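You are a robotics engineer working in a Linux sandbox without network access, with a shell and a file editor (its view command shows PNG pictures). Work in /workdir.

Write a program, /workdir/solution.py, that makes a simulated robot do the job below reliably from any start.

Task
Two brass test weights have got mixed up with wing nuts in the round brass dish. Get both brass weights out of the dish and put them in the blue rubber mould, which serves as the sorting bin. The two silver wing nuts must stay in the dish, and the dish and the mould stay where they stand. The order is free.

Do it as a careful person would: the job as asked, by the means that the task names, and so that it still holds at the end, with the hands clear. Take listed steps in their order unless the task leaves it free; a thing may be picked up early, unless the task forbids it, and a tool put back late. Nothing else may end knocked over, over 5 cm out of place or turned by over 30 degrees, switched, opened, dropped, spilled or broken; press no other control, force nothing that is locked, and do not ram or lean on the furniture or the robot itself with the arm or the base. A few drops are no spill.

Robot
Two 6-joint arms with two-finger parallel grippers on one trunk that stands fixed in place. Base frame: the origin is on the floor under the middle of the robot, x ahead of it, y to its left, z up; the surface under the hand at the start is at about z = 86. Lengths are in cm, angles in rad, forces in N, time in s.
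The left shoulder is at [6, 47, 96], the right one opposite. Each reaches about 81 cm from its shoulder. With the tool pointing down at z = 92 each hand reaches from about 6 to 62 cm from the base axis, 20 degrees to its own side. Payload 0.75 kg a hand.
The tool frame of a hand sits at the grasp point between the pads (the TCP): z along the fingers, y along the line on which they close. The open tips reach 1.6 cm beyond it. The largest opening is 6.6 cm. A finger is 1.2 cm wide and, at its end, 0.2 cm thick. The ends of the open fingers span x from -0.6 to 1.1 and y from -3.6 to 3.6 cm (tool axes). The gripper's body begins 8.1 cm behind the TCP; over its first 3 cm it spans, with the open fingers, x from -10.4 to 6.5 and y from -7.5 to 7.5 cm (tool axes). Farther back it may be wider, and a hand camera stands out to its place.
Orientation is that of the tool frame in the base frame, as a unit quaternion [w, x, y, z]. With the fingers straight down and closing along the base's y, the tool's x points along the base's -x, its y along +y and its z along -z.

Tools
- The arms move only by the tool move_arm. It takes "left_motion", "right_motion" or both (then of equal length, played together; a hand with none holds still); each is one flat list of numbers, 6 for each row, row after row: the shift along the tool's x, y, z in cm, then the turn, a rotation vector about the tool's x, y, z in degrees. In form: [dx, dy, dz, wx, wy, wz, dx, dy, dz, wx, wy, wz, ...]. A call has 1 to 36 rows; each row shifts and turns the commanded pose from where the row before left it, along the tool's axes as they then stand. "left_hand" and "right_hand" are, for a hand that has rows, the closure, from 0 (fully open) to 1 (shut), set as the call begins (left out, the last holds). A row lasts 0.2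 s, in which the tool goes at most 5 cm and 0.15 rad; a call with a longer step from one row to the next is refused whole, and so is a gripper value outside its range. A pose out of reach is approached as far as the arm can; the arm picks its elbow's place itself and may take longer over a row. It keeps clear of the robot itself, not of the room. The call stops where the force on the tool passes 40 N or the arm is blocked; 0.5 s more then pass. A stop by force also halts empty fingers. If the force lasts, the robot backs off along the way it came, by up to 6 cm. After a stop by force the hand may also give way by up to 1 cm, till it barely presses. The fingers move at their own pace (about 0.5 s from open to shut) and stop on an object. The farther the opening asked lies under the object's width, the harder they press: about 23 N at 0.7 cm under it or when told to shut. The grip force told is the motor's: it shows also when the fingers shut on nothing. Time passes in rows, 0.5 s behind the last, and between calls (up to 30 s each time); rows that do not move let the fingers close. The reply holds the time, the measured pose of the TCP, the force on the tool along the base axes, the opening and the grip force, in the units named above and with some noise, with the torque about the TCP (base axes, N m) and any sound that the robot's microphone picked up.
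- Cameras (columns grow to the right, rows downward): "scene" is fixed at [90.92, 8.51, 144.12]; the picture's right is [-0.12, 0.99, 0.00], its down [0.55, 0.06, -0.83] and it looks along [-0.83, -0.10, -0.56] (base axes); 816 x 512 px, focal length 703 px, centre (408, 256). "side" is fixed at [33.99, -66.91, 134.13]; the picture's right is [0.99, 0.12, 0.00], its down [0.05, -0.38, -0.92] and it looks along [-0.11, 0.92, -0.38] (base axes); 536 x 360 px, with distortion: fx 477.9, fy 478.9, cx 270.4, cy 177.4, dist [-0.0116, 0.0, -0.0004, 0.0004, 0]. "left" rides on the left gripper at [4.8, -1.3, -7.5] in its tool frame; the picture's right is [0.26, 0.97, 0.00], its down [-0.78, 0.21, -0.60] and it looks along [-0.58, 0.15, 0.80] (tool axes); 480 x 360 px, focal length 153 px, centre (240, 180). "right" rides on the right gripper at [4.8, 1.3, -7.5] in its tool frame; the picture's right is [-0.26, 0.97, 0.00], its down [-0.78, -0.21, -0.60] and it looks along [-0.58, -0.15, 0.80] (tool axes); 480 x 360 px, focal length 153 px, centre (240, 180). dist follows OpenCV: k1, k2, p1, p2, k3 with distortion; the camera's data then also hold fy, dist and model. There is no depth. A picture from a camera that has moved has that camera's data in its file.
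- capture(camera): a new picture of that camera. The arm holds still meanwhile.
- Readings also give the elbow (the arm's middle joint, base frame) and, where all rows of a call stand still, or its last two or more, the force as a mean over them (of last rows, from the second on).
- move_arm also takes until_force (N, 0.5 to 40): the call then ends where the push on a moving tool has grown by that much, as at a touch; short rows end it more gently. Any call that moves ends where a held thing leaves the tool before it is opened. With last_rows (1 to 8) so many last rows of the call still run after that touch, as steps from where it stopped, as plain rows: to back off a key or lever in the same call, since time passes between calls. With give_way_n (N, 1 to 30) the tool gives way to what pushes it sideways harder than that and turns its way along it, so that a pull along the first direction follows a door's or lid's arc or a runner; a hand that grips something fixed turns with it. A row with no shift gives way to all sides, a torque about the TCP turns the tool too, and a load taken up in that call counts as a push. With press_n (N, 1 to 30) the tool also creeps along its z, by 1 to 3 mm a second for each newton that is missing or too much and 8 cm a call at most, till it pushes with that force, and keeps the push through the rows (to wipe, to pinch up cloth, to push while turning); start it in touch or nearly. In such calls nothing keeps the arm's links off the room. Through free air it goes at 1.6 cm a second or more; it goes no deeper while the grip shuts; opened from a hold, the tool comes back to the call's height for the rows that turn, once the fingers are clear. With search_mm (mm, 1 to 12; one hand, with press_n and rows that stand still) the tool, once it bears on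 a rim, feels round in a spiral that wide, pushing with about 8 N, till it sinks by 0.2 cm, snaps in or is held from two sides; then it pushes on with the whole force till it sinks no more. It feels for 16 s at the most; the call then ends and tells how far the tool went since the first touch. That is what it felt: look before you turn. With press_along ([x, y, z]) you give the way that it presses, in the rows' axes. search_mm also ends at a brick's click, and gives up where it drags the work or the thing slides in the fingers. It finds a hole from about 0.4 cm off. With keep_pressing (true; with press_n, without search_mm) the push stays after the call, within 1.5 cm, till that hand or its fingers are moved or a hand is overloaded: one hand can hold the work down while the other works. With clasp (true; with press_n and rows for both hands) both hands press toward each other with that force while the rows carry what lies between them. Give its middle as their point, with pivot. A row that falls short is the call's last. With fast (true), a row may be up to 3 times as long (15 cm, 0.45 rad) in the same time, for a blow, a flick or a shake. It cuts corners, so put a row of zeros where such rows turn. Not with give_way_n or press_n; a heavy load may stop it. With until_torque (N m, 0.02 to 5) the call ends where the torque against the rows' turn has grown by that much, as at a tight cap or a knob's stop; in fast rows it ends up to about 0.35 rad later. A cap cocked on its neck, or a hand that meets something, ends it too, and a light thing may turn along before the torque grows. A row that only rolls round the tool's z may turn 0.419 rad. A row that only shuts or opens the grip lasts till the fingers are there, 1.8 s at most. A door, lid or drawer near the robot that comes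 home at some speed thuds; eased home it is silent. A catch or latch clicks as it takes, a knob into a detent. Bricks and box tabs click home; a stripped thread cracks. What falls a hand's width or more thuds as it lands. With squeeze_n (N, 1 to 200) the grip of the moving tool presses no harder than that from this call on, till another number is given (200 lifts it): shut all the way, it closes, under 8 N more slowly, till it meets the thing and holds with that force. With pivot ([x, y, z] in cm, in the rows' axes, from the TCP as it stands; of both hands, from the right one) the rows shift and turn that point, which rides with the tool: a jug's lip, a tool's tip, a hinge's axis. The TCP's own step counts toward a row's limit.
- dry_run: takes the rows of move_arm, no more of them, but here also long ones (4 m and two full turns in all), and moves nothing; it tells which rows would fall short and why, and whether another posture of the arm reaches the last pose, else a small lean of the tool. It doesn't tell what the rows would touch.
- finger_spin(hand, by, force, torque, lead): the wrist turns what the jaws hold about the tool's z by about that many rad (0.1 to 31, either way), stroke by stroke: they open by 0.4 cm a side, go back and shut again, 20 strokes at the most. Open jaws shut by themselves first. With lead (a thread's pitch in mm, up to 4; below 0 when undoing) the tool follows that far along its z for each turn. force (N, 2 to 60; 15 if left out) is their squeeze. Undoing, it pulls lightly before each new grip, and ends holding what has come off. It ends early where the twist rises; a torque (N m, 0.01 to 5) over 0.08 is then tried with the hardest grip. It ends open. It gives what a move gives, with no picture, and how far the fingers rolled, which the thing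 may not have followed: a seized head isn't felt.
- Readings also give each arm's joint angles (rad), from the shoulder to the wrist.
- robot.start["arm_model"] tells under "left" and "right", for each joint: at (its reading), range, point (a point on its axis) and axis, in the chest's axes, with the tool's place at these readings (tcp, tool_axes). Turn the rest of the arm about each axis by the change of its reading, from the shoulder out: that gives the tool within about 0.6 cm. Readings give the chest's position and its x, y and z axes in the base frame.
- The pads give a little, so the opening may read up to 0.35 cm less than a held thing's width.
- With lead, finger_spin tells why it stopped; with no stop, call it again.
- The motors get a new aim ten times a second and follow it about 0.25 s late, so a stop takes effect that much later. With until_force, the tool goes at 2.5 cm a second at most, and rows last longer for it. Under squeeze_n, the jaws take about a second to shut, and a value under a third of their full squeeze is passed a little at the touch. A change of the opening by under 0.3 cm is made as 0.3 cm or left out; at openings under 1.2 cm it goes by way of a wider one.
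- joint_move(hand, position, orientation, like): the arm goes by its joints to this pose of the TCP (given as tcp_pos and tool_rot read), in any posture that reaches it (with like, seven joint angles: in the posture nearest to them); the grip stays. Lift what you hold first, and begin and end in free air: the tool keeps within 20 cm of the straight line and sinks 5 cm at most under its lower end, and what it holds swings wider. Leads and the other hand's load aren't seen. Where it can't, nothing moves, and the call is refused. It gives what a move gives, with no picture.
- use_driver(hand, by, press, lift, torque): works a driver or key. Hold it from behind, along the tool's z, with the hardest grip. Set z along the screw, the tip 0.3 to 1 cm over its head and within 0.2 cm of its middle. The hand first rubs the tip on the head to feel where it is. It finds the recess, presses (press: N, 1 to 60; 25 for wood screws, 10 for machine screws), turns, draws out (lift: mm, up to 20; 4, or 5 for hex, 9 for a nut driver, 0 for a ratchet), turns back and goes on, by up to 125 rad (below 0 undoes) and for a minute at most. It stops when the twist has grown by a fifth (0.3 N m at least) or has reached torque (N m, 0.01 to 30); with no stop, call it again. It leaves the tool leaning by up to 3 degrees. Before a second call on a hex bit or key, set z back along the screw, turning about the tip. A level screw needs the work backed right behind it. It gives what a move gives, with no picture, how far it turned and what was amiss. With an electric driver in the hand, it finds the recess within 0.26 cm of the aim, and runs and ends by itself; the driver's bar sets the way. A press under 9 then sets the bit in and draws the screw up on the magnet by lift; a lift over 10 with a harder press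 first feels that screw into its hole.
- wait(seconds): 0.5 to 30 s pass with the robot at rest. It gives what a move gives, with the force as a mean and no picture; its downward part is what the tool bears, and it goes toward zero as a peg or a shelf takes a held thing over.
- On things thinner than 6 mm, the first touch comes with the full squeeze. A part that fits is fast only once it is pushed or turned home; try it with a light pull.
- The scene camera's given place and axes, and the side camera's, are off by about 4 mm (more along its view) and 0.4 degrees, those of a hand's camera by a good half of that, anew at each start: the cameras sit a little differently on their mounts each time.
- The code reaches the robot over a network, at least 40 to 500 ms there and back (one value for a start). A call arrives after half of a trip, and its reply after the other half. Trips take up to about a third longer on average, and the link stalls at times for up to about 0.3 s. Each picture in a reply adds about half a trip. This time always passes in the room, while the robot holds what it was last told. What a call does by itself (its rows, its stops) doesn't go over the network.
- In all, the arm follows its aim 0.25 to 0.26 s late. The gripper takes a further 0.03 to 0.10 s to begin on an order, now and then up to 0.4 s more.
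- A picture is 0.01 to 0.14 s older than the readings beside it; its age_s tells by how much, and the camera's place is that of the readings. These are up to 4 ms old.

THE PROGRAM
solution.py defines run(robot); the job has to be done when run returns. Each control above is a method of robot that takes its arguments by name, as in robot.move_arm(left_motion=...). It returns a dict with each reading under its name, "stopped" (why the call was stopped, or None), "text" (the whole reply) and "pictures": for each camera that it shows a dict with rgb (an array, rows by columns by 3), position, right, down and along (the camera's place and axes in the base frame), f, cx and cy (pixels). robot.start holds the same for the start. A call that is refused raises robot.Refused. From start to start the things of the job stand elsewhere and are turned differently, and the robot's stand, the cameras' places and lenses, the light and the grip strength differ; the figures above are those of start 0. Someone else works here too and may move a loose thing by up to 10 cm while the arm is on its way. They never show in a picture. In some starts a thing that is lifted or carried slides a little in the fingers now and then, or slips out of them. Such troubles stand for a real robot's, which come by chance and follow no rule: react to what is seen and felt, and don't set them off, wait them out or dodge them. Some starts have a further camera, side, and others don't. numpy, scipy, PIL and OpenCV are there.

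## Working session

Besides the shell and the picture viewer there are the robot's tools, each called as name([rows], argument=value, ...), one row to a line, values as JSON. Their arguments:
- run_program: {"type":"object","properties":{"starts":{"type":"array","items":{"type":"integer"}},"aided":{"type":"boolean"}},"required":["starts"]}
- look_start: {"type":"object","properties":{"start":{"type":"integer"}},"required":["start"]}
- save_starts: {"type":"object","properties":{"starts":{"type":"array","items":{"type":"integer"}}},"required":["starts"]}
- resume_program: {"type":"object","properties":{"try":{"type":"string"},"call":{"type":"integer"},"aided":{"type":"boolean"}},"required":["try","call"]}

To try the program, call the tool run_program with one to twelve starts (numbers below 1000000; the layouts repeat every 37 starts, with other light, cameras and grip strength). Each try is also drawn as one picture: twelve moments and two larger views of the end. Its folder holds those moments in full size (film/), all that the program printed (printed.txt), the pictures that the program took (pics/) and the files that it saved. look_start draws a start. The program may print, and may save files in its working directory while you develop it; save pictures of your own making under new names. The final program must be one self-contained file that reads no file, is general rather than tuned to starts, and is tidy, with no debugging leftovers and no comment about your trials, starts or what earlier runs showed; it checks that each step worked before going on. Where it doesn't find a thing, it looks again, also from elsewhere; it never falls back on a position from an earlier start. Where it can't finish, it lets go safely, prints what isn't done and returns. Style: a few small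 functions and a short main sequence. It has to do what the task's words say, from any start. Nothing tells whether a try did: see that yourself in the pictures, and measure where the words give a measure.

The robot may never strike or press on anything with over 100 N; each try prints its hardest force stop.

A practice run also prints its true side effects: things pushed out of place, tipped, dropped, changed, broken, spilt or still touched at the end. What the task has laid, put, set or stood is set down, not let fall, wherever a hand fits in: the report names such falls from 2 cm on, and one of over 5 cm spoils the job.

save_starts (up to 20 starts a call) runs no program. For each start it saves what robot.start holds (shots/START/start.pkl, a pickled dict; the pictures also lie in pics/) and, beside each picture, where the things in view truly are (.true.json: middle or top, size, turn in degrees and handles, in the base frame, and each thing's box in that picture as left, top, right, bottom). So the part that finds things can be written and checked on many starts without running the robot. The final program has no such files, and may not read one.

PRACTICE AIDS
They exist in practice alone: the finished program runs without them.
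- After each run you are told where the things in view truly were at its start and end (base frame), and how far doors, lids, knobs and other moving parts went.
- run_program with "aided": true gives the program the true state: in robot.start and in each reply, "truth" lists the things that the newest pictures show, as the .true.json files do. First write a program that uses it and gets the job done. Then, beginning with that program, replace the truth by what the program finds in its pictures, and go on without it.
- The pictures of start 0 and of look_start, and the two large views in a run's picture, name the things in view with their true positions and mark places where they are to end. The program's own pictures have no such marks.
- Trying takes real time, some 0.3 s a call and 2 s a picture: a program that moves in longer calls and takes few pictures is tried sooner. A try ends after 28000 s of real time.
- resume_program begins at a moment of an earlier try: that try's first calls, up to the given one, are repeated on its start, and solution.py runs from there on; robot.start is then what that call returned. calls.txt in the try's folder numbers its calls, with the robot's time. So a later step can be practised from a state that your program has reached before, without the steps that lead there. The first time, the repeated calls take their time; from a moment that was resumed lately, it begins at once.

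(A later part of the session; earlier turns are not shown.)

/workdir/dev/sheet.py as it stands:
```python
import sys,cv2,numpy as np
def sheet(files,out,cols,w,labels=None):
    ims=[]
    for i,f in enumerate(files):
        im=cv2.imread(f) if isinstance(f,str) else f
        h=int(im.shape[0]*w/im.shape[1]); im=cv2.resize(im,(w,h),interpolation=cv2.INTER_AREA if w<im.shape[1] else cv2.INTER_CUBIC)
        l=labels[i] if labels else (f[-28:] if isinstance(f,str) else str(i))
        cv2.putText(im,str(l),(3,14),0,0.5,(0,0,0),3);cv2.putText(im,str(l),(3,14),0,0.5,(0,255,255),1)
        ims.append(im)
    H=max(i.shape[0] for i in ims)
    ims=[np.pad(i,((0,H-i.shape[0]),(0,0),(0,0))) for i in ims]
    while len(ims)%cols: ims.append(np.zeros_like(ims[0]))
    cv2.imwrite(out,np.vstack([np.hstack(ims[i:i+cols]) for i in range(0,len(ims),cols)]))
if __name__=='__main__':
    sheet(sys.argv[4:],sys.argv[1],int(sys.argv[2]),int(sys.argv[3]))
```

run_program(starts=[284,285,286,287,288,289,290,291,292,293,294,295])

```text
start 284: the program ran to its end; ended at 153 s after 86 calls; force stops 0; side effects: none; picture: runs/057_start284/film.png
truly, at the start (base frame, cm): middle test weight middle [47.3, 3.4, 88.0], turned 2.0 degrees; soap mould middle [47.1, 18.1, 88.5], turned 145.0 degrees; large test weight middle [42.5, -0.7, 88.2], turned 2.0 degrees; diesel injector middle [44.8, 29.2, 92.5], turned 2.0 degrees; diesel injector middle [44.7, 33.2, 92.5], turned 2.0 degrees; wing nut middle [42.3, 3.8, 87.2], turned 2.0 degrees; brass dish middle [44.9, 1.4, 88.9], turned 2.0 degrees; diesel injector middle [44.5, 37.2, 92.5], turned 2.0 degrees; wing nut middle [47.5, -1.0, 87.2], turned 2.0 degrees; diesel injector middle [44.4, 41.2, 92.5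], turned 2.0 degrees; injector rack middle [44.6, 35.2, 88.0], turned 2.0 degrees; workshop rag middle [45.4, -31.5, 86.1], its own corners [[38.5, -41.1, 86.1], [53.2, -39.9, 86.1], [52.0, -22.3, 86.1], [37.3, -23.5, 86.2]], 100% lying open; injector tester pump lever middle [71.1, 28.2, 109.9], turned to -0.0 degrees (shut 0.0, open 40.0); rusty pipe nipple middle [42.8, 54.9, 87.3], turned 92.0 degrees
truly, at the end (base frame, cm): middle test weight middle [48.2, 16.2, 88.1], turned 16.0 degrees; soap mould middle [47.1, 18.1, 88.5], turned 145.0 degrees; large test weight middle [46.8, 19.7, 88.3], turned 175.0 degrees; diesel injector middle [44.7, 33.2, 92.5], turned 2.0 degrees; diesel injector middle [44.5, 37.2, 92.5], turned 2.0 degrees; diesel injector middle [44.8, 29.2, 92.5], turned 2.0 degrees; diesel injector middle [44.4, 41.2, 92.5], turned 2.0 degrees; vice crank middle [31.2, -55.4, 94.3], turned to 0.0 degrees (shut 0.0, open 360.0); injector rack middle [44.6, 35.2, 88.0], turned 2.0 degrees; workshop rag middle [45.4, -31.5, 86.1], its own corners [[38.5, -41.1, 86.1], [53.2, -39.9, 86.1], [52.0, -22.3, 86.1], [37.3, -23.5, 86.2]], 100% lying open; bench vice jaw middle [42.6, -55.0, 94.3], slid to 0.0 (shut 0.0, open 5.6); rusty pipe nipple middle [42.8, 54.9, 87.3], turned 92.0 degrees; rusty coach bolt middle [42.0, 60.6, 86.9], turned 92.0 degrees; wing nut middle [42.3, 3.8, 87.2], turned 2.0 degrees; brass dish middle [44.9, 1.4, 88.9], turned 2.0 degrees; blow booth door middle [66.4, -33.2, 97.7], turned to 0.0 degrees (shut 0.0, open 105.0)
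truly, parts that move: injector tester pump lever turns from 0 (shut) to 40 (open) degrees: -0 at the start, -0 to -0 on the way, -0 at the end; vice crank turns from 0 (shut) to 360 (open) degrees: 0 at the start, 0 to 0 on the way, 0 at the end; blow booth door turns from 0 (shut) to 105 (open) degrees: 0 at the start, 0 to 0 on the way, 0 at the end; battery charger switch turns from 0 (shut) to 70 (open) degrees: -0 at the start, -0 to -0 on the way, -0 at the end; bench vice jaw slides from 0 (shut) to 56 (open) mm: 0 at the start, 0 to 0 on the way, 0 at the end; pressure pipe union turns from 0 (shut) to 85 (open) degrees: 85 at the start, 85 to 85 on the way, 85 at the end
Looking again: the small weight is no longer where it was.
The large weight is in the mould.
The small weight is in the mould.

start 285: the program ran to its end; ended at 129 s after 78 calls; force stops 0; side effects: none; picture: runs/057_start285/film.png
truly, at the start (base frame, cm): middle test weight middle [42.0, -1.6, 88.0], turned 4.0 degrees; soap mould middle [33.6, 11.3, 88.5], turned -169.0 degrees; large test weight middle [37.2, -5.9, 88.2], turned 4.0 degrees; brass dish middle [39.6, -3.7, 88.9], turned 4.0 degrees; wing nut middle [36.9, -1.4, 87.2], turned 4.0 degrees; diesel injector middle [38.9, 23.6, 92.5], turned 4.0 degrees; wing nut middle [42.2, -6.0, 87.2], turned 4.0 degrees; diesel injector middle [38.6, 27.6, 92.5], turned 4.0 degrees; diesel injector middle [38.4, 31.6, 92.5], turned 4.0 degrees; injector rack middle [38.5, 29.6, 88.0], turned 4.0 degrees; diesel injector middle [38.1, 35.6, 92.5], turned 4.0 degrees; workshop rag middle [40.9, -37.0, 86.1], its own corners [[34.2, -46.8, 86.1], [48.9, -45.3, 86.1], [47.3, -27.7, 86.1], [32.6,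 -29.2, 86.2]], 100% lying open; injector tester pump lever middle [65.2, 23.2, 109.9], turned to -0.0 degrees (shut 0.0, open 40.0); battery charger switch middle [66.1, -12.8, 90.5], turned to -0.0 degrees (shut 0.0, open 70.0)
truly, at the end (base frame, cm): middle test weight middle [32.0, 12.7, 88.1], turned 67.0 degrees; soap mould middle [33.6, 11.3, 88.5], turned -169.0 degrees; large test weight middle [35.3, 10.5, 88.3], turned 44.0 degrees; diesel injector middle [38.4, 31.6, 92.5], turned 4.0 degrees; diesel injector middle [38.1, 35.6, 92.5], turned 4.0 degrees; diesel injector middle [38.6, 27.6, 92.5], turned 4.0 degrees; diesel injector middle [38.9, 23.6, 92.5], turned 4.0 degrees; injector rack middle [38.5, 29.6, 88.0], turned 4.0 degrees; workshop rag middle [40.9, -37.0, 86.1], its own corners [[34.2, -46.8, 86.1], [48.9, -45.3, 86.1], [47.3, -27.7, 86.1], [32.6, -29.2, 86.2]], 100% lying open; rusty pipe nipple middle [36.3, 49.3, 87.3], turned 94.0 degrees; vice crank middle [27.2, -61.3, 94.3], turned to 0.0 degrees (shut 0.0, open 360.0); rusty coach bolt middle [35.4, 55.0, 86.9], turned 94.0 degrees; bench vice jaw middle [38.6, -60.6, 94.3], slid to 0.0 (shut 0.0, open 5.6); rusty hinge strap middle [35.5, 61.5, 86.4], turned 94.0 degrees; wing nut middle [42.2, -6.0, 87.2], turned 4.0 degrees; brass dish middle [39.6, -3.7, 88.9], turned 4.0 degrees
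truly, parts that move: injector tester pump lever turns from 0 (shut) to 40 (open) degrees: -0 at the start, -0 to -0 on the way, -0 at the end; battery charger switch turns from 0 (shut) to 70 (open) degrees: -0 at the start, -0 to -0 on the way, -0 at the end; vice crank turns from 0 (shut) to 360 (open) degrees: 0 at the start, 0 to 0 on the way, 0 at the end; bench vice jaw slides from 0 (shut) to 56 (open) mm: 0 at the start, 0 to 0 on the way, 0 at the end; wire wheel switch turns from 0 (shut) to 70 (open) degrees: 0 at the start, 0 to 0 on the way, 0 at the end; blow booth door turns from 0 (shut) to 105 (open) degrees: 0 at the start, 0 to 0 on the way, 0 at the end; pressure pipe union turns from 0 (shut) to 85 (open) degrees: 85 at the start, 85 to 85 on the way, 85 at the end
The large weight is in the mould.
The small weight is in the mould.

start 286: the program ran to its end; ended at 174 s after 115 calls; force stops 0; side effects: none; picture: runs/057_start286/film.png
truly, at the start (base frame, cm): middle test weight middle [53.0, -14.3, 88.0], turned -3.0 degrees; soap mould middle [45.1, 4.0, 88.5], turned 108.0 degrees; large test weight middle [47.8, -18.1, 88.2], turned -3.0 degrees; wing nut middle [48.0, -13.6, 87.2], turned -3.0 degrees; brass dish middle [50.4, -16.2, 88.9], turned -3.0 degrees; wing nut middle [52.8, -18.8, 87.2], turned -3.0 degrees; workshop rag middle [48.7, -35.7, 86.1], its own corners [[41.0, -44.7, 86.1], [55.8, -44.8, 86.1], [56.0, -27.1, 86.1], [41.3, -27.1, 86.2]], 100% lying open; diesel injector middle [53.3, 24.8, 92.5], turned -3.0 degrees; diesel injector middle [53.5, 28.8, 92.5], turned -3.0 degrees; diesel injector middle [53.7, 32.8, 92.5], turned -3.0 degrees; vice crank middle [32.5, -58.3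, 94.3], turned to 0.0 degrees (shut 0.0, open 360.0); injector rack middle [53.6, 30.8, 88.0], turned -3.0 degrees; diesel injector middle [53.9, 36.8, 92.5], turned -3.0 degrees
truly, at the end (base frame, cm): middle test weight middle [46.9, 2.7, 88.1], turned -48.0 degrees; soap mould middle [45.1, 4.0, 88.5], turned 108.0 degrees; large test weight middle [45.3, 6.1, 88.3], turned -92.0 degrees; vice crank middle [32.5, -58.3, 94.3], turned to 0.0 degrees (shut 0.0, open 360.0); workshop rag middle [48.7, -35.7, 86.1], its own corners [[41.0, -44.7, 86.1], [55.8, -44.8, 86.1], [56.0, -27.1, 86.1], [41.3, -27.1, 86.2]], 100% lying open; diesel injector middle [53.5, 28.8, 92.5], turned -3.0 degrees; diesel injector middle [53.7, 32.8, 92.5], turned -3.0 degrees; wing nut middle [46.1, -17.5, 87.2], turned -3.0 degrees; diesel injector middle [53.3, 24.8, 92.5], turned -3.0 degrees; bench vice jaw middle [43.8, -58.9, 94.3], slid to 0.0 (shut 0.0, open 5.6); injector rack middle [53.6, 30.8, 88.0], turned -3.0 degrees; brass dish middle [49.8, -16.3, 88.9], turned -2.0 degrees; wing nut middle [52.5, -18.8, 87.2], turned -2.0 degrees; rusty pipe nipple middle [53.6, 50.6, 87.3], turned 87.0 degrees; rusty coach bolt middle [53.3, 56.3, 86.9], turned 87.0 degrees
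truly, parts that move: vice crank turns from 0 (shut) to 360 (open) degrees: 0 at the start, 0 to 0 on the way, 0 at the end; bench vice jaw slides from 0 (shut) to 56 (open) mm: 0 at the start, 0 to 0 on the way, 0 at the end; blow booth door turns from 0 (shut) to 105 (open) degrees: 0 at the start, 0 to 0 on the way, 0 at the end; battery charger switch turns from 0 (shut) to 70 (open) degrees: -0 at the start, -0 to -0 on the way, -0 at the end; injector tester pump lever turns from 0 (shut) to 40 (open) degrees: -0 at the start, -0 to -0 on the way, -0 at the end
Looking again: the weight slipped out.
The large weight is in the mould.
The small weight is in the mould.

start 287: the program ran to its end; ended at 161 s after 108 calls; force stops 0; side effects: none; picture: runs/057_start287/film.png
truly, at the start (base frame, cm): middle test weight middle [53.1, -9.8, 88.0], turned 6.0 degrees; soap mould middle [41.4, 11.5, 88.5], turned 153.0 degrees; large test weight middle [48.5, -14.3, 88.2], turned 6.0 degrees; diesel injector middle [44.7, 25.5, 92.5], turned 6.0 degrees; wing nut middle [48.0, -9.8, 87.2], turned 6.0 degrees; brass dish middle [50.8, -12.1, 88.9], turned 6.0 degrees; diesel injector middle [44.4, 29.5, 92.5], turned 6.0 degrees; wing nut middle [53.5, -14.3, 87.2], turned 6.0 degrees; diesel injector middle [44.0, 33.5, 92.5], turned 6.0 degrees; workshop rag middle [48.8, -35.0, 86.1], its own corners [[42.5, -45.0, 86.1], [57.1, -43.0, 86.1], [54.8, -25.5, 86.1], [40.2, -27.5, 86.2]], 100% lying open; injector rack middle [44.2, 31.5, 88.0], turned 6.0 degrees; diesel injector middle [43.6, 37.5, 92.5], turned 6.0 degrees; blow booth door middle [69.9, -35.5, 97.7], turned to 0.0 degrees (shut 0.0, open 105.0)
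truly, at the end (base frame, cm): middle test weight middle [39.7, 13.8, 88.1], turned 46.0 degrees; soap mould middle [41.4, 11.5, 88.5], turned 153.0 degrees; large test weight middle [42.1, 9.8, 88.3], turned -27.0 degrees; diesel injector middle [44.0, 33.5, 92.5], turned 6.0 degrees; diesel injector middle [43.6, 37.5, 92.5], turned 6.0 degrees; diesel injector middle [44.4, 29.5, 92.5], turned 6.0 degrees; diesel injector middle [44.7, 25.5, 92.5], turned 6.0 degrees; injector rack middle [44.2, 31.5, 88.0], turned 6.0 degrees; rusty pipe nipple middle [41.3, 51.1, 87.3], turned 96.0 degrees; vice crank middle [36.0, -59.7, 94.3], turned to 0.0 degrees (shut 0.0, open 360.0); workshop rag middle [48.8, -35.0, 86.1], its own corners [[42.5, -45.0, 86.1], [57.1, -43.0, 86.1], [54.8, -25.5, 86.1], [40.2, -27.5, 86.2]], 100% lying open; rusty coach bolt middle [40.2, 56.7, 86.9], turned 96.0 degrees; bench vice jaw middle [47.3, -58.6, 94.3], slid to 0.0 (shut 0.0, open 5.6); wing nut middle [48.0, -9.8, 87.2], turned 6.0 degrees; brass dish middle [50.8, -12.1, 88.9], turned 6.0 degrees; rusty hinge strap middle [40.1, 63.3, 86.4], turned 96.0 degrees
truly, parts that move: blow booth door turns from 0 (shut) to 105 (open) degrees: 0 at the start, 0 to 0 on the way, 0 at the end; vice crank turns from 0 (shut) to 360 (open) degrees: 0 at the start, 0 to 0 on the way, 0 at the end; bench vice jaw slides from 0 (shut) to 56 (open) mm: 0 at the start, 0 to 0 on the way, 0 at the end; battery charger switch turns from 0 (shut) to 70 (open) degrees: -0 at the start, -0 to -0 on the way, -0 at the end; injector tester pump lever turns from 0 (shut) to 40 (open) degrees: -0 at the start, -0 to -0 on the way, -0 at the end; pressure pipe union turns from 0 (shut) to 85 (open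) degrees: 85 at the start, 85 to 85 on the way, 85 at the end
The large weight is in the mould.
The small weight is in the mould.

start 288: the program ran to its end; ended at 111 s after 73 calls; force stops 0; side effects: none; picture: runs/057_start288/film.png
truly, at the start (base frame, cm): middle test weight middle [46.9, -25.4, 88.0], turned -6.0 degrees; soap mould middle [50.4, -9.2, 88.5], turned -9.0 degrees; large test weight middle [41.5, -28.8, 88.2], turned -6.0 degrees; rusty coach bolt middle [46.9, 42.5, 86.9], turned 84.0 degrees; rusty hinge strap middle [48.1, 48.9, 86.4], turned 84.0 degrees; workshop rag middle [36.9, -49.1, 86.1], its own corners [[28.7, -57.6, 86.1], [43.4, -58.6, 86.1], [44.7, -41.0, 86.1], [30.0, -40.0, 86.2]], 100% lying open; rusty pipe nipple middle [46.8, 36.8, 87.3], turned 84.0 degrees; blow booth door middle [57.4, -53.8, 97.7], turned to 0.0 degrees (shut 0.0, open 105.0); wing nut middle [46.4, -29.9, 87.2], turned -6.0 degrees; brass dish middle [44.2, -27.1, 88.9], turned -6.0 degrees; wing nut middle [41.9, -24.4, 87.2], turned -6.0 degrees; diesel injector middle [46.4, 22.9, 92.5], turned -6.0 degrees; diesel injector middle [45.9, 19.0, 92.5], turned -6.0 degrees; bench vice jaw middle [30.7, -71.9, 94.3], slid to 0.0 (shut 0.0, open 5.6); battery charger switch middle [65.9, -29.4, 90.5], turned to -0.0 degrees (shut 0.0, open 70.0); diesel injector middle [45.5, 15.0, 92.5], turned -6.0 degrees
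truly, at the end (base frame, cm): middle test weight middle [52.8, -8.5, 88.1], turned 33.0 degrees; soap mould middle [50.4, -9.2, 88.5], turned -9.0 degrees; large test weight middle [48.7, -9.9, 88.3], turned 43.0 degrees; diesel injector middle [46.4, 22.9, 92.5], turned -6.0 degrees; wing nut middle [41.9, -24.4, 87.2], turned -6.0 degrees; brass dish middle [44.2, -27.1, 88.9], turned -6.0 degrees; workshop rag middle [36.9, -49.1, 86.1], its own corners [[28.7, -57.6, 86.1], [43.4, -58.6, 86.1], [44.7, -41.0, 86.1], [30.0, -40.0, 86.2]], 100% lying open; diesel injector middle [45.9, 19.0, 92.5], turned -6.0 degrees; wing nut middle [46.4, -29.9, 87.2], turned -6.0 degrees; rusty pipe nipple middle [46.8, 36.8, 87.3], turned 84.0 degrees; diesel injector middle [45.5, 15.0, 92.5], turned -6.0 degrees; rusty coach bolt middle [46.9, 42.5, 86.9], turned 84.0 degrees; injector rack middle [45.7, 17.0, 88.0], turned -6.0 degrees; diesel injector middle [45.1, 11.0, 92.5], turned -6.0 degrees; rusty hinge strap middle [48.1, 48.9, 86.4], turned 84.0 degrees; blow booth door middle [57.4, -53.8, 97.7], turned to 0.0 degrees (shut 0.0, open 105.0)
truly, parts that move: blow booth door turns from 0 (shut) to 105 (open) degrees: 0 at the start, 0 to 0 on the way, 0 at the end; bench vice jaw slides from 0 (shut) to 56 (open) mm: 0 at the start, 0 to 0 on the way, 0 at the end; battery charger switch turns from 0 (shut) to 70 (open) degrees: -0 at the start, -0 to -0 on the way, -0 at the end; vice crank turns from 0 (shut) to 360 (open) degrees: 0 at the start, 0 to 0 on the way, 0 at the end; injector tester pump lever turns from 0 (shut) to 40 (open) degrees: -0 at the start, -0 to -0 on the way, -0 at the end; pressure pipe union turns from 0 (shut) to 85 (open) degrees: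 85 at the start, 85 to 85 on the way, 85 at the end; gauge valve turns from 0 (shut) to 90 (open) degrees: 0 at the start, 0 to 0 on the way, 0 at the end
The large weight is in the mould.
The small weight is in the mould.

start 289: the program ran to its end; ended at 207 s after 112 calls; force stops 0; side effects: none; picture: runs/057_start289/film.png
truly, at the start (base frame, cm): middle test weight middle [53.4, -8.3, 88.0], turned -1.0 degrees; soap mould middle [51.7, 4.4, 88.5], turned 85.0 degrees; large test weight middle [48.3, -12.2, 88.2], turned -1.0 degrees; wing nut middle [48.4, -7.7, 87.2], turned -1.0 degrees; brass dish middle [50.8, -10.3, 88.9], turned -1.0 degrees; workshop rag middle [44.9, -32.8, 86.1], its own corners [[37.5, -42.0, 86.1], [52.3, -41.7, 86.1], [52.0, -24.0, 86.1], [37.3, -24.4, 86.2]], 100% lying open; wing nut middle [53.3, -12.8, 87.2], turned -1.0 degrees; diesel injector middle [47.8, 27.8, 92.5], turned -1.0 degrees; diesel injector middle [47.9, 31.8, 92.5], turned -1.0 degrees; diesel injector middle [48.0, 35.8, 92.5], turned -1.0 degrees; injector rack middle [47.9, 33.8, 88.0], turned -1.0 degrees; blow booth door middle [65.8, -35.7, 97.7], turned to 0.0 degrees (shut 0.0, open 105.0); diesel injector middle [48.0, 39.8, 92.5], turned -1.0 degrees; vice crank middle [29.4, -55.9, 94.3], turned to 0.0 degrees (shut 0.0, open 360.0); bench vice jaw middle [40.7, -56.1, 94.3], slid to 0.0 (shut 0.0, open 5.6)
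truly, at the end (base frame, cm): middle test weight middle [53.2, -0.9, 89.5], turned -49.0 degrees; soap mould middle [51.7, 4.0, 88.5], turned 84.0 degrees; large test weight middle [51.6, 1.8, 88.3], turned 0.0 degrees; vice crank middle [29.4, -55.9, 94.3], turned to 0.0 degrees (shut 0.0, open 360.0); diesel injector middle [47.9, 31.8, 92.5], turned -1.0 degrees; diesel injector middle [48.0, 35.8, 92.5], turned -1.0 degrees; diesel injector middle [47.8, 27.8, 92.5], turned -1.0 degrees; diesel injector middle [48.0, 39.8, 92.5], turned -1.0 degrees; workshop rag middle [44.9, -32.8, 86.1], its own corners [[37.5, -42.0, 86.1], [52.3, -41.7, 86.1], [52.0, -24.0, 86.1], [37.3, -24.4, 86.2]], 100% lying open; injector rack middle [47.9, 33.8, 88.0], turned -1.0 degrees; bench vice jaw middle [40.7, -56.1, 94.3], slid to 0.0 (shut 0.0, open 5.6); rusty pipe nipple middle [47.3, 53.6, 87.3], turned 89.0 degrees; brass dish middle [50.8, -10.3, 88.9], turned -1.0 degrees; wing nut middle [48.4, -7.7, 87.2], turned -1.0 degrees; wing nut middle [53.3, -12.8, 87.2], turned -1.0 degrees; blow booth door middle [65.8, -35.7, 97.7], turned to 0.0 degrees (shut 0.0, open 105.0)
truly, parts that move: blow booth door turns from 0 (shut) to 105 (open) degrees: 0 at the start, 0 to 0 on the way, 0 at the end; vice crank turns from 0 (shut) to 360 (open) degrees: 0 at the start, 0 to 0 on the way, 0 at the end; bench vice jaw slides from 0 (shut) to 56 (open) mm: 0 at the start, 0 to 0 on the way, 0 at the end; battery charger switch turns from 0 (shut) to 70 (open) degrees: -0 at the start, -0 to -0 on the way, -0 at the end; injector tester pump lever turns from 0 (shut) to 40 (open) degrees: -0 at the start, -0 to -0 on the way, -0 at the end
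Looking again: the weight slipped out.
Looking again: the weight slipped out.
Looking again: the weight slipped out.
The large weight is in the mould.
The small weight is in the mould.

start 290: the program ran to its end; ended at 122 s after 75 calls; force stops 0; side effects: none; picture: runs/057_start290/film.png
truly, at the start (base frame, cm): middle test weight middle [35.4, -14.4, 88.0], turned -5.0 degrees; soap mould middle [45.1, -1.2, 88.5], turned 76.0 degrees; large test weight middle [30.1, -17.9, 88.2], turned -5.0 degrees; brass dish middle [32.7, -16.1, 88.9], turned -5.0 degrees; wing nut middle [30.5, -13.4, 87.2], turned -5.0 degrees; diesel injector middle [45.1, 20.9, 92.5], turned -5.0 degrees; wing nut middle [35.0, -18.9, 87.2], turned -5.0 degrees; diesel injector middle [45.5, 24.8, 92.5], turned -5.0 degrees; diesel injector middle [45.9, 28.8, 92.5], turned -5.0 degrees; workshop rag middle [37.6, -39.4, 86.1], its own corners [[29.5, -48.0, 86.1], [44.2, -48.8, 86.1], [45.3, -31.1, 86.1], [30.6, -30.3, 86.2]], 100% lying open; injector rack middle [45.7, 26.8, 88.0], turned -5.0 degrees; diesel injector middle [46.3, 32.8, 92.5], turned -5.0 degrees; blow booth door middle [58.2, -43.8, 97.7], turned to 0.0 degrees (shut 0.0, open 105.0); injector tester pump lever middle [71.0, 16.4, 109.9], turned to -0.0 degrees (shut 0.0, open 40.0); vice crank middle [20.3, -61.2, 94.3], turned to 0.0 degrees (shut 0.0, open 360.0)
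truly, at the end (base frame, cm): middle test weight middle [46.9, 0.9, 88.1], turned -24.0 degrees; soap mould middle [45.1, -1.2, 88.5], turned 76.0 degrees; large test weight middle [44.4, -2.7, 88.3], turned -54.0 degrees; workshop rag middle [37.6, -39.4, 86.1], its own corners [[29.5, -48.0, 86.1], [44.2, -48.8, 86.1], [45.3, -31.1, 86.1], [30.6, -30.3, 86.2]], 100% lying open; diesel injector middle [46.3, 32.8, 92.5], turned -5.0 degrees; diesel injector middle [45.9, 28.8, 92.5], turned -5.0 degrees; wing nut middle [35.0, -18.9, 87.2], turned -5.0 degrees; diesel injector middle [45.5, 24.8, 92.5], turned -5.0 degrees; brass dish middle [32.7, -16.1, 88.9], turned -5.0 degrees; diesel injector middle [45.1, 20.9, 92.5], turned -5.0 degrees; wing nut middle [30.5, -13.4, 87.2], turned -5.0 degrees; injector rack middle [45.7, 26.8, 88.0], turned -5.0 degrees; vice crank middle [20.3, -61.2, 94.3], turned to 0.0 degrees (shut 0.0, open 360.0); rusty pipe nipple middle [46.6, 46.6, 87.3], turned 85.0 degrees; bench vice jaw middle [31.6, -62.2, 94.3], slid to 0.0 (shut 0.0, open 5.6); rusty coach bolt middle [46.5, 52.4, 86.9], turned 85.0 degrees
truly, parts that move: blow booth door turns from 0 (shut) to 105 (open) degrees: 0 at the start, 0 to 0 on the way, 0 at the end; injector tester pump lever turns from 0 (shut) to 40 (open) degrees: -0 at the start, -0 to -0 on the way, -0 at the end; vice crank turns from 0 (shut) to 360 (open) degrees: 0 at the start, 0 to 0 on the way, 0 at the end; bench vice jaw slides from 0 (shut) to 56 (open) mm: 0 at the start, 0 to 0 on the way, 0 at the end; battery charger switch turns from 0 (shut) to 70 (open) degrees: -0 at the start, -0 to -0 on the way, -0 at the end; pressure pipe union turns from 0 (shut) to 85 (open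) degrees: 85 at the start, 85 to 85 on the way, 85 at the end
The large weight is in the mould.
The small weight is in the mould.

start 291: the program ran to its end; ended at 124 s after 72 calls; force stops 0; side effects: none; picture: runs/057_start291/film.png
truly, at the start (base frame, cm): middle test weight middle [63.3, -5.1, 88.0], turned 5.0 degrees; soap mould middle [49.9, 10.9, 88.5], turned -43.0 degrees; large test weight middle [58.7, -9.5, 88.2], turned 5.0 degrees; diesel injector middle [41.7, 29.1, 92.5], turned 5.0 degrees; workshop rag middle [45.3, -31.5, 86.1], its own corners [[39.0, -41.4, 86.1], [53.6, -39.5, 86.1], [51.4, -22.0, 86.1], [36.8, -23.9, 86.2]], 100% lying open; diesel injector middle [41.3, 33.1, 92.5], turned 5.0 degrees; diesel injector middle [40.9, 37.1, 92.5], turned 5.0 degrees; wing nut middle [58.3, -5.0, 87.2], turned 5.0 degrees; injector rack middle [41.1, 35.1, 88.0], turned 5.0 degrees; brass dish middle [61.0, -7.3, 88.9], turned 5.0 degrees; diesel injector middle [40.6, 41.0, 92.5], turned 5.0 degrees; wing nut middle [63.7, -9.6, 87.2], turned 5.0 degrees; blow booth door middle [66.4, -32.1, 97.7], turned to 0.0 degrees (shut 0.0, open 105.0); vice crank middle [32.4, -56.1, 94.3], turned to 0.0 degrees (shut 0.0, open 360.0); bench vice jaw middle [43.7, -55.1, 94.3], slid to 0.0 (shut 0.0, open 5.6); battery charger switch middle [69.9, -6.5, 90.5], turned to -0.0 degrees (shut 0.0, open 70.0)
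truly, at the end (base frame, cm): middle test weight middle [49.8, 12.1, 88.1], turned 17.0 degrees; soap mould middle [49.9, 10.9, 88.5], turned -43.0 degrees; large test weight middle [52.7, 9.5, 88.3], turned 16.0 degrees; diesel injector middle [41.3, 33.1, 92.5], turned 5.0 degrees; diesel injector middle [40.9, 37.1, 92.5], turned 5.0 degrees; diesel injector middle [41.7, 29.1, 92.5], turned 5.0 degrees; diesel injector middle [40.6, 41.0, 92.5], turned 5.0 degrees; injector rack middle [41.1, 35.1, 88.0], turned 5.0 degrees; vice crank middle [32.4, -56.1, 94.3], turned to 0.0 degrees (shut 0.0, open 360.0); workshop rag middle [45.3, -31.5, 86.1], its own corners [[39.0, -41.4, 86.1], [53.6, -39.5, 86.1], [51.4, -22.0, 86.1], [36.8, -23.9, 86.2]], 100% lying open; bench vice jaw middle [43.7, -55.1, 94.3], slid to 0.0 (shut 0.0, open 5.6); rusty pipe nipple middle [38.3, 54.7, 87.3], turned 95.0 degrees; rusty coach bolt middle [37.3, 60.3, 86.9], turned 95.0 degrees; rusty hinge strap middle [37.2, 66.9, 86.4], turned 95.0 degrees; blow booth door middle [66.4, -32.1, 97.7], turned to 0.0 degrees (shut 0.0, open 105.0); injector tester pump lever middle [68.0, 29.5, 109.9], turned to -0.0 degrees (shut 0.0, open 40.0)
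truly, parts that move: blow booth door turns from 0 (shut) to 105 (open) degrees: 0 at the start, 0 to 0 on the way, 0 at the end; vice crank turns from 0 (shut) to 360 (open) degrees: 0 at the start, 0 to 0 on the way, 0 at the end; bench vice jaw slides from 0 (shut) to 56 (open) mm: 0 at the start, 0 to 0 on the way, 0 at the end; battery charger switch turns from 0 (shut) to 70 (open) degrees: -0 at the start, -0 to -0 on the way, -0 at the end; injector tester pump lever turns from 0 (shut) to 40 (open) degrees: -0 at the start, -0 to -0 on the way, -0 at the end; pressure pipe union turns from 0 (shut) to 85 (open) degrees: 85 at the start, 85 to 85 on the way, 85 at the end; gauge valve turns from 0 (shut) to 90 (open) degrees: 0 at the start, 0 to 0 on the way, 0 at the end
The large weight is in the mould.
The small weight is in the mould.

start 292: the program ran to its end; ended at 326 s after 169 calls; force stops 0; side effects: none; picture: runs/057_start292/film.png
truly, at the start (base frame, cm): middle test weight middle [55.4, -6.6, 88.0], turned 1.0 degrees; soap mould middle [54.1, 7.5, 88.5], turned 141.0 degrees; large test weight middle [50.5, -10.7, 88.2], turned 1.0 degrees; diesel injector middle [44.5, 29.2, 92.5], turned 1.0 degrees; wing nut middle [50.4, -6.2, 87.2], turned 1.0 degrees; brass dish middle [52.9, -8.7, 88.9], turned 1.0 degrees; diesel injector middle [44.4, 33.2, 92.5], turned 1.0 degrees; workshop rag middle [44.0, -31.5, 86.1], its own corners [[37.0, -41.0, 86.1], [51.7, -40.1, 86.1], [50.8, -22.4, 86.1], [36.1, -23.4, 86.2]], 100% lying open; wing nut middle [55.5, -11.1, 87.2], turned 1.0 degrees; diesel injector middle [44.3, 37.2, 92.5], turned 1.0 degrees; injector rack middle [44.4, 35.2, 88.0], turned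 1.0 degrees; diesel injector middle [44.2, 41.2, 92.5], turned 1.0 degrees
truly, at the end (base frame, cm): middle test weight middle [56.1, 6.1, 88.1], turned 36.0 degrees; soap mould middle [54.1, 7.5, 88.5], turned 141.0 degrees; large test weight middle [53.5, 9.3, 88.3], turned 99.0 degrees; diesel injector middle [44.4, 33.2, 92.5], turned 1.0 degrees; diesel injector middle [44.5, 29.2, 92.5], turned 1.0 degrees; vice crank middle [29.4, -55.2, 94.3], turned to 0.0 degrees (shut 0.0, open 360.0); injector rack middle [44.4, 35.2, 88.0], turned 1.0 degrees; workshop rag middle [44.0, -31.5, 86.1], its own corners [[37.0, -41.0, 86.1], [51.7, -40.1, 86.1], [50.8, -22.4, 86.1], [36.1, -23.4, 86.2]], 100% lying open; bench vice jaw middle [40.8, -54.9, 94.3], slid to 0.0 (shut 0.0, open 5.6); rusty pipe nipple middle [42.9, 54.9, 87.3], turned 91.0 degrees; blow booth door middle [65.0, -33.6, 97.7], turned to 0.0 degrees (shut 0.0, open 105.0); brass dish middle [53.1, -8.6, 88.9], turned 1.0 degrees; wing nut middle [50.4, -6.2, 87.2], turned 1.0 degrees; wing nut middle [55.5, -11.1, 87.2], turned 1.0 degrees
truly, parts that move: vice crank turns from 0 (shut) to 360 (open) degrees: 0 at the start, 0 to 0 on the way, 0 at the end; bench vice jaw slides from 0 (shut) to 56 (open) mm: 0 at the start, 0 to 0 on the way, 0 at the end; blow booth door turns from 0 (shut) to 105 (open) degrees: 0 at the start, 0 to 0 on the way, 0 at the end; battery charger switch turns from 0 (shut) to 70 (open) degrees: -0 at the start, -0 to -0 on the way, -0 at the end; injector tester pump lever turns from 0 (shut) to 40 (open) degrees: -0 at the start, -0 to -0 on the way, -0 at the end; blow booth air valve turns from 0 (shut) to 90 (open) degrees: 0 at the start, 0 to 0 on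 the way, 0 at the end; pressure pipe union turns from 0 (shut) to 85 (open) degrees: 85 at the start, 85 to 85 on the way, 85 at the end; gauge valve turns from 0 (shut) to 90 (open) degrees: 0 at the start, 0 to 0 on the way, 0 at the end
Looking again: the large weight is no longer where it was.
Looking again: the weight slipped out.
Looking again: the weight slipped out.
The large weight is in the mould.
The small weight is in the mould.

start 293: the program ran to its end; ended at 127 s after 87 calls; force stops 0; side effects: none; picture: runs/057_start293/film.png
truly, at the start (base frame, cm): middle test weight middle [42.8, -11.9, 88.0], turned -3.0 degrees; soap mould middle [42.7, 2.5, 88.5], turned 75.0 degrees; large test weight middle [37.6, -15.7, 88.2], turned -3.0 degrees; brass dish middle [40.2, -13.8, 88.9], turned -3.0 degrees; wing nut middle [37.9, -11.2, 87.2], turned -3.0 degrees; wing nut middle [42.6, -16.4, 87.2], turned -3.0 degrees; diesel injector middle [49.4, 23.8, 92.5], turned -3.0 degrees; workshop rag middle [44.6, -36.7, 86.1], its own corners [[36.9, -45.7, 86.1], [51.7, -45.8, 86.1], [52.0, -28.1, 86.1], [37.2, -28.0, 86.2]], 100% lying open; diesel injector middle [49.6, 27.8, 92.5], turned -3.0 degrees; diesel injector middle [49.8, 31.8, 92.5], turned -3.0 degrees; injector rack middle [49.7, 29.8, 88.0], turned -3.0 degrees; diesel injector middle [50.0, 35.8, 92.5], turned -3.0 degrees; blow booth door middle [65.4, -40.3, 97.7], turned to 0.0 degrees (shut 0.0, open 105.0); vice crank middle [28.4, -59.3, 94.3], turned to 0.0 degrees (shut 0.0, open 360.0)
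truly, at the end (base frame, cm): middle test weight middle [43.5, 4.1, 88.1], turned 31.0 degrees; soap mould middle [42.7, 2.5, 88.5], turned 75.0 degrees; large test weight middle [43.2, 0.5, 88.3], turned -9.0 degrees; vice crank middle [28.4, -59.3, 94.3], turned to 0.0 degrees (shut 0.0, open 360.0); diesel injector middle [49.8, 31.8, 92.5], turned -3.0 degrees; workshop rag middle [44.6, -36.7, 86.1], its own corners [[36.9, -45.7, 86.1], [51.7, -45.8, 86.1], [52.0, -28.1, 86.1], [37.2, -28.0, 86.2]], 100% lying open; diesel injector middle [50.0, 35.8, 92.5], turned -3.0 degrees; diesel injector middle [49.6, 27.8, 92.5], turned -3.0 degrees; diesel injector middle [49.4, 23.8, 92.5], turned -3.0 degrees; brass dish middle [40.2, -13.8, 88.9], turned -3.0 degrees; wing nut middle [42.6, -16.4, 87.2], turned -3.0 degrees; wing nut middle [37.9, -11.2, 87.2], turned -3.0 degrees; injector rack middle [49.7, 29.8, 88.0], turned -3.0 degrees; bench vice jaw middle [39.7, -59.8, 94.3], slid to 0.0 (shut 0.0, open 5.6); rusty pipe nipple middle [49.7, 49.6, 87.3], turned 87.0 degrees; rusty coach bolt middle [49.4, 55.3, 86.9], turned 87.0 degrees
truly, parts that move: blow booth door turns from 0 (shut) to 105 (open) degrees: 0 at the start, 0 to 0 on the way, 0 at the end; vice crank turns from 0 (shut) to 360 (open) degrees: 0 at the start, 0 to 0 on the way, 0 at the end; bench vice jaw slides from 0 (shut) to 56 (open) mm: 0 at the start, 0 to 0 on the way, 0 at the end; battery charger switch turns from 0 (shut) to 70 (open) degrees: -0 at the start, -0 to -0 on the way, -0 at the end; injector tester pump lever turns from 0 (shut) to 40 (open) degrees: -0 at the start, -0 to -0 on the way, -0 at the end
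Looking again: the small weight is no longer where it was.
The large weight is in the mould.
The small weight is in the mould.

start 294: the program ran to its end; ended at 198 s after 125 calls; force stops 0; side effects: none; picture: runs/057_start294/film.png
truly, at the start (base frame, cm): middle test weight middle [61.7, -14.4, 88.0], turned -6.0 degrees; soap mould middle [50.1, 4.6, 88.5], turned -53.0 degrees; large test weight middle [56.3, -17.8, 88.2], turned -6.0 degrees; workshop rag middle [39.3, -36.7, 86.1], its own corners [[31.0, -45.2, 86.1], [45.8, -46.2, 86.1], [47.1, -28.6, 86.1], [32.4, -27.6, 86.2]], 100% lying open; diesel injector middle [47.6, 23.4, 92.5], turned -6.0 degrees; blow booth door middle [59.8, -41.5, 97.7], turned to 0.0 degrees (shut 0.0, open 105.0); diesel injector middle [48.1, 27.4, 92.5], turned -6.0 degrees; wing nut middle [56.8, -13.3, 87.2], turned -6.0 degrees; brass dish middle [59.0, -16.1, 88.9], turned -6.0 degrees; wing nut middle [61.2, -18.8, 87.2], turned -6.0 degrees; diesel injector middle [48.5, 31.3, 92.5], turned -6.0 degrees; bench vice jaw middle [33.0, -59.5, 94.3], slid to 0.0 (shut 0.0, open 5.6); injector rack middle [48.3, 29.3, 88.0], turned -6.0 degrees; vice crank middle [21.7, -58.3, 94.3], turned to 0.0 degrees (shut 0.0, open 360.0); diesel injector middle [48.9, 35.3, 92.5], turned -6.0 degrees; battery charger switch middle [68.3, -17.1, 90.5], turned to -0.0 degrees (shut 0.0, open 70.0)
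truly, at the end (base frame, cm): middle test weight middle [49.7, 6.2, 87.6], turned 106.0 degrees; soap mould middle [50.1, 4.6, 88.5], turned -53.0 degrees; large test weight middle [51.7, 2.2, 88.3], turned -1.0 degrees; workshop rag middle [39.3, -36.7, 86.1], its own corners [[31.0, -45.2, 86.1], [45.8, -46.2, 86.1], [47.1, -28.6, 86.1], [32.4, -27.6, 86.2]], 100% lying open; vice crank middle [21.7, -58.3, 94.3], turned to 0.0 degrees (shut 0.0, open 360.0); diesel injector middle [48.5, 31.3, 92.5], turned -6.0 degrees; diesel injector middle [48.1, 27.4, 92.5], turned -6.0 degrees; diesel injector middle [48.9, 35.3, 92.5], turned -6.0 degrees; diesel injector middle [47.6, 23.4, 92.5], turned -6.0 degrees; bench vice jaw middle [33.0, -59.5, 94.3], slid to 0.0 (shut 0.0, open 5.6); injector rack middle [48.3, 29.3, 88.0], turned -6.0 degrees; rusty pipe nipple middle [49.4, 49.1, 87.3], turned 84.0 degrees; blow booth door middle [59.8, -41.5, 97.7], turned to 0.0 degrees (shut 0.0, open 105.0); rusty coach bolt middle [49.5, 54.9, 86.9], turned 84.0 degrees; wing nut middle [56.8, -13.3, 87.2], turned -6.0 degrees; brass dish middle [59.0, -16.1, 88.9], turned -6.0 degrees
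truly, parts that move: blow booth door turns from 0 (shut) to 105 (open) degrees: 0 at the start, 0 to 0 on the way, 0 at the end; bench vice jaw slides from 0 (shut) to 56 (open) mm: 0 at the start, 0 to 0 on the way, 0 at the end; vice crank turns from 0 (shut) to 360 (open) degrees: 0 at the start, 0 to 0 on the way, 0 at the end; battery charger switch turns from 0 (shut) to 70 (open) degrees: -0 at the start, -0 to -0 on the way, -0 at the end; injector tester pump lever turns from 0 (shut) to 40 (open) degrees: -0 at the start, -0 to -0 on the way, -0 at the end; pressure pipe union turns from 0 (shut) to 85 (open) degrees: 85 at the start, 85 to 85 on the way, 85 at the end; gauge valve turns from 0 (shut) to 90 (open) degrees: 0 at the start, 0 to 0 on the way, 0 at the end; blow booth air valve turns from 0 (shut) to 90 (open) degrees: 0 at the start, 0 to 0 on the way, 0 at the end
Looking again: the weight slipped out.
The large weight is in the mould.
The small weight is in the mould.

start 295: the program ran to its end; ended at 105 s after 72 calls; force stops 0; side effects: none; picture: runs/057_start295/film.png
truly, at the start (base frame, cm): middle test weight middle [48.2, -16.9, 88.0], turned -7.0 degrees; soap mould middle [44.5, 1.3, 88.5], turned -53.0 degrees; large test weight middle [42.7, -20.3, 88.2], turned -7.0 degrees; workshop rag middle [38.8, -40.6, 86.1], its own corners [[30.5, -49.0, 86.1], [45.2, -50.2, 86.1], [46.8, -32.6, 86.1], [32.1, -31.4, 86.2]], 100% lying open; brass dish middle [45.5, -18.6, 88.9], turned -7.0 degrees; diesel injector middle [47.8, 19.4, 92.5], turned -7.0 degrees; wing nut middle [47.6, -21.4, 87.2], turned -7.0 degrees; wing nut middle [43.3, -15.8, 87.2], turned -7.0 degrees; diesel injector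 middle [48.3, 23.4, 92.5], turned -7.0 degrees; blow booth door middle [59.3, -45.6, 97.7], turned to 0.0 degrees (shut 0.0, open 105.0); diesel injector middle [48.8, 27.3, 92.5], turned -7.0 degrees; injector rack middle [48.5, 25.3, 88.0], turned -7.0 degrees; diesel injector middle [49.2, 31.3, 92.5], turned -7.0 degrees; bench vice jaw middle [32.3, -63.3, 94.3], slid to 0.0 (shut 0.0, open 5.6); vice crank middle [21.0, -62.0, 94.3], turned to 0.0 degrees (shut 0.0, open 360.0); battery charger switch middle [68.0, -21.3, 90.5], turned to -0.0 degrees (shut 0.0, open 70.0)
truly, at the end (base frame, cm): middle test weight middle [46.8, 1.1, 88.1], turned -6.0 degrees; soap mould middle [44.5, 1.3, 88.5], turned -53.0 degrees; large test weight middle [43.5, 2.5, 88.3], turned -2.0 degrees; workshop rag middle [38.8, -40.6, 86.1], its own corners [[30.5, -49.0, 86.1], [45.2, -50.2, 86.1], [46.8, -32.6, 86.1], [32.1, -31.4, 86.2]], 100% lying open; diesel injector middle [49.2, 31.3, 92.5], turned -7.0 degrees; diesel injector middle [48.8, 27.3, 92.5], turned -7.0 degrees; diesel injector middle [48.3, 23.4, 92.5], turned -7.0 degrees; diesel injector middle [47.8, 19.4, 92.5], turned -7.0 degrees; vice crank middle [21.0, -62.0, 94.3], turned to 0.0 degrees (shut 0.0, open 360.0); brass dish middle [45.5, -18.6, 88.9], turned -7.0 degrees; wing nut middle [43.3, -15.8, 87.2], turned -7.0 degrees; injector rack middle [48.5, 25.3, 88.0], turned -7.0 degrees; wing nut middle [47.6, -21.4, 87.2], turned -7.0 degrees; bench vice jaw middle [32.3, -63.3, 94.3], slid to 0.0 (shut 0.0, open 5.6); rusty pipe nipple middle [49.9, 45.1, 87.3], turned 83.0 degrees; rusty coach bolt middle [50.0, 50.9, 86.9], turned 83.0 degrees
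truly, parts that move: blow booth door turns from 0 (shut) to 105 (open) degrees: 0 at the start, 0 to 0 on the way, 0 at the end; bench vice jaw slides from 0 (shut) to 56 (open) mm: 0 at the start, 0 to 0 on the way, 0 at the end; vice crank turns from 0 (shut) to 360 (open) degrees: 0 at the start, 0 to 0 on the way, 0 at the end; battery charger switch turns from 0 (shut) to 70 (open) degrees: -0 at the start, -0 to -0 on the way, -0 at the end; injector tester pump lever turns from 0 (shut) to 40 (open) degrees: -0 at the start, -0 to -0 on the way, -0 at the end; pressure pipe union turns from 0 (shut) to 85 (open) degrees: 85 at the start, 85 to 85 on the way, 85 at the end
The large weight is in the mould.
The small weight is in the mould.
```

```bash
cd /workdir && python3 - <<'EOF'
import numpy as np
D={284:((47.1,18.1,145),(48.2,16.2,88.1),(46.8,19.7,88.3)),
285:((33.6,11.3,-169),(32.0,12.7,88.1),(35.3,10.5,88.3)),
286:((45.1,4.0,108),(46.9,2.7,88.1),(45.3,6.1,88.3)),
287:((41.4,11.5,153),(39.7,13.8,88.1),(42.1,9.8,88.3)),
288:((50.4,-9.2,-9),(52.8,-8.5,88.1),(48.7,-9.9,88.3)),
289:((51.7,4.0,84),(53.2,-0.9,89.5),(51.6,1.8,88.3)),
290:((45.1,-1.2,76),(46.9,0.9,88.1),(44.4,-2.7,88.3)),
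291:((49.9,10.9,-43),(49.8,12.1,88.1),(52.7,9.5,88.3)),
292:((54.1,7.5,141),(56.1,6.1,88.1),(53.5,9.3,88.3)),
293:((42.7,2.5,75),(43.5,4.1,88.1),(43.2,0.5,88.3)),
294:((50.1,4.6,-53),(49.7,6.2,87.6),(51.7,2.2,88.3)),
295:((44.5,1.3,-53),(46.8,1.1,88.1),(43.5,2.5,88.3))}
for s,(m,*ws) in D.items():
    a=np.radians(m[2]); R=np.array([[np.cos(a),np.sin(a)],[-np.sin(a),np.cos(a)]])
    loc=[R@(np.array(w[:2])-m[:2]) for w in ws]
    print(s,[l.round(1).tolist() for l in loc],[w[2] for w in ws], all(abs(l[0])<5.1 and abs(l[1])<2.3 for l in loc))
EOF
cat runs/057_start*/printed.txt | sort | uniq -c; grep -l slipped runs/057_start*/printed.txt | wc -l
ls runs/057_start289/pics/*.png | tail -6; python3 dev/sheet.py /tmp/s.png 3 520 $(ls runs/057_start289/pics/*.png | tail -6); cmp solution.py dev/final_v6.py && echo same
```

```text
284 [[-2.0, 0.9], [1.2, -1.1]] [88.1, 88.3] True
285 [[1.3, -1.7], [-1.5, 1.1]] [88.1, 88.3] True
286 [[-1.8, -1.3], [1.9, -0.8]] [88.1, 88.3] True
287 [[2.6, -1.3], [-1.4, 1.2]] [88.1, 88.3] True
288 [[2.3, 1.1], [-1.6, -1.0]] [88.1, 88.3] True
289 [[-4.7, -2.0], [-2.2, -0.1]] [89.5, 88.3] True
290 [[2.5, -1.2], [-1.6, 0.3]] [88.1, 88.3] True
291 [[-0.9, 0.8], [3.0, 0.9]] [88.1, 88.3] True
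292 [[-2.4, -0.2], [1.6, -1.0]] [88.1, 88.3] True
293 [[1.8, -0.4], [-1.8, -1.0]] [88.1, 88.3] True
294 [[-1.5, 0.6], [2.9, -0.2]] [87.6, 88.3] True
295 [[1.5, 1.7], [-1.6, -0.1]] [88.1, 88.3] True
      1 Looking again: the large weight is no longer where it was.
      2 Looking again: the small weight is no longer where it was.
      7 Looking again: the weight slipped out.
     12 The large weight is in the mould.
     12 The small weight is in the mould.
4
runs/057_start289/pics/115_side.png
runs/057_start289/pics/118_left.png
runs/057_start289/pics/125_right.png
runs/057_start289/pics/129_scene.png
runs/057_start289/pics/130_side.png
runs/057_start289/pics/133_right.png
same
```

View /tmp/s.png

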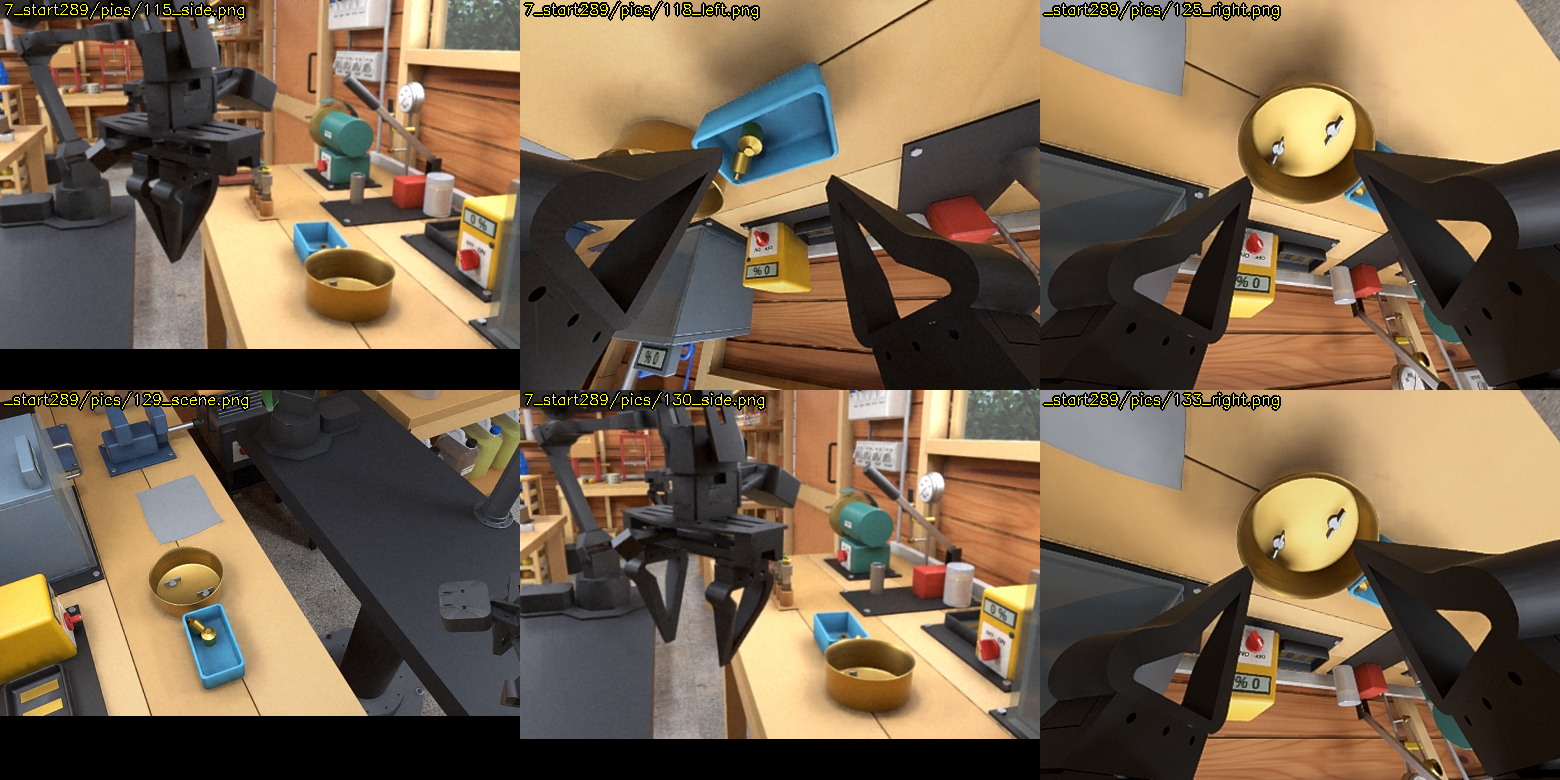

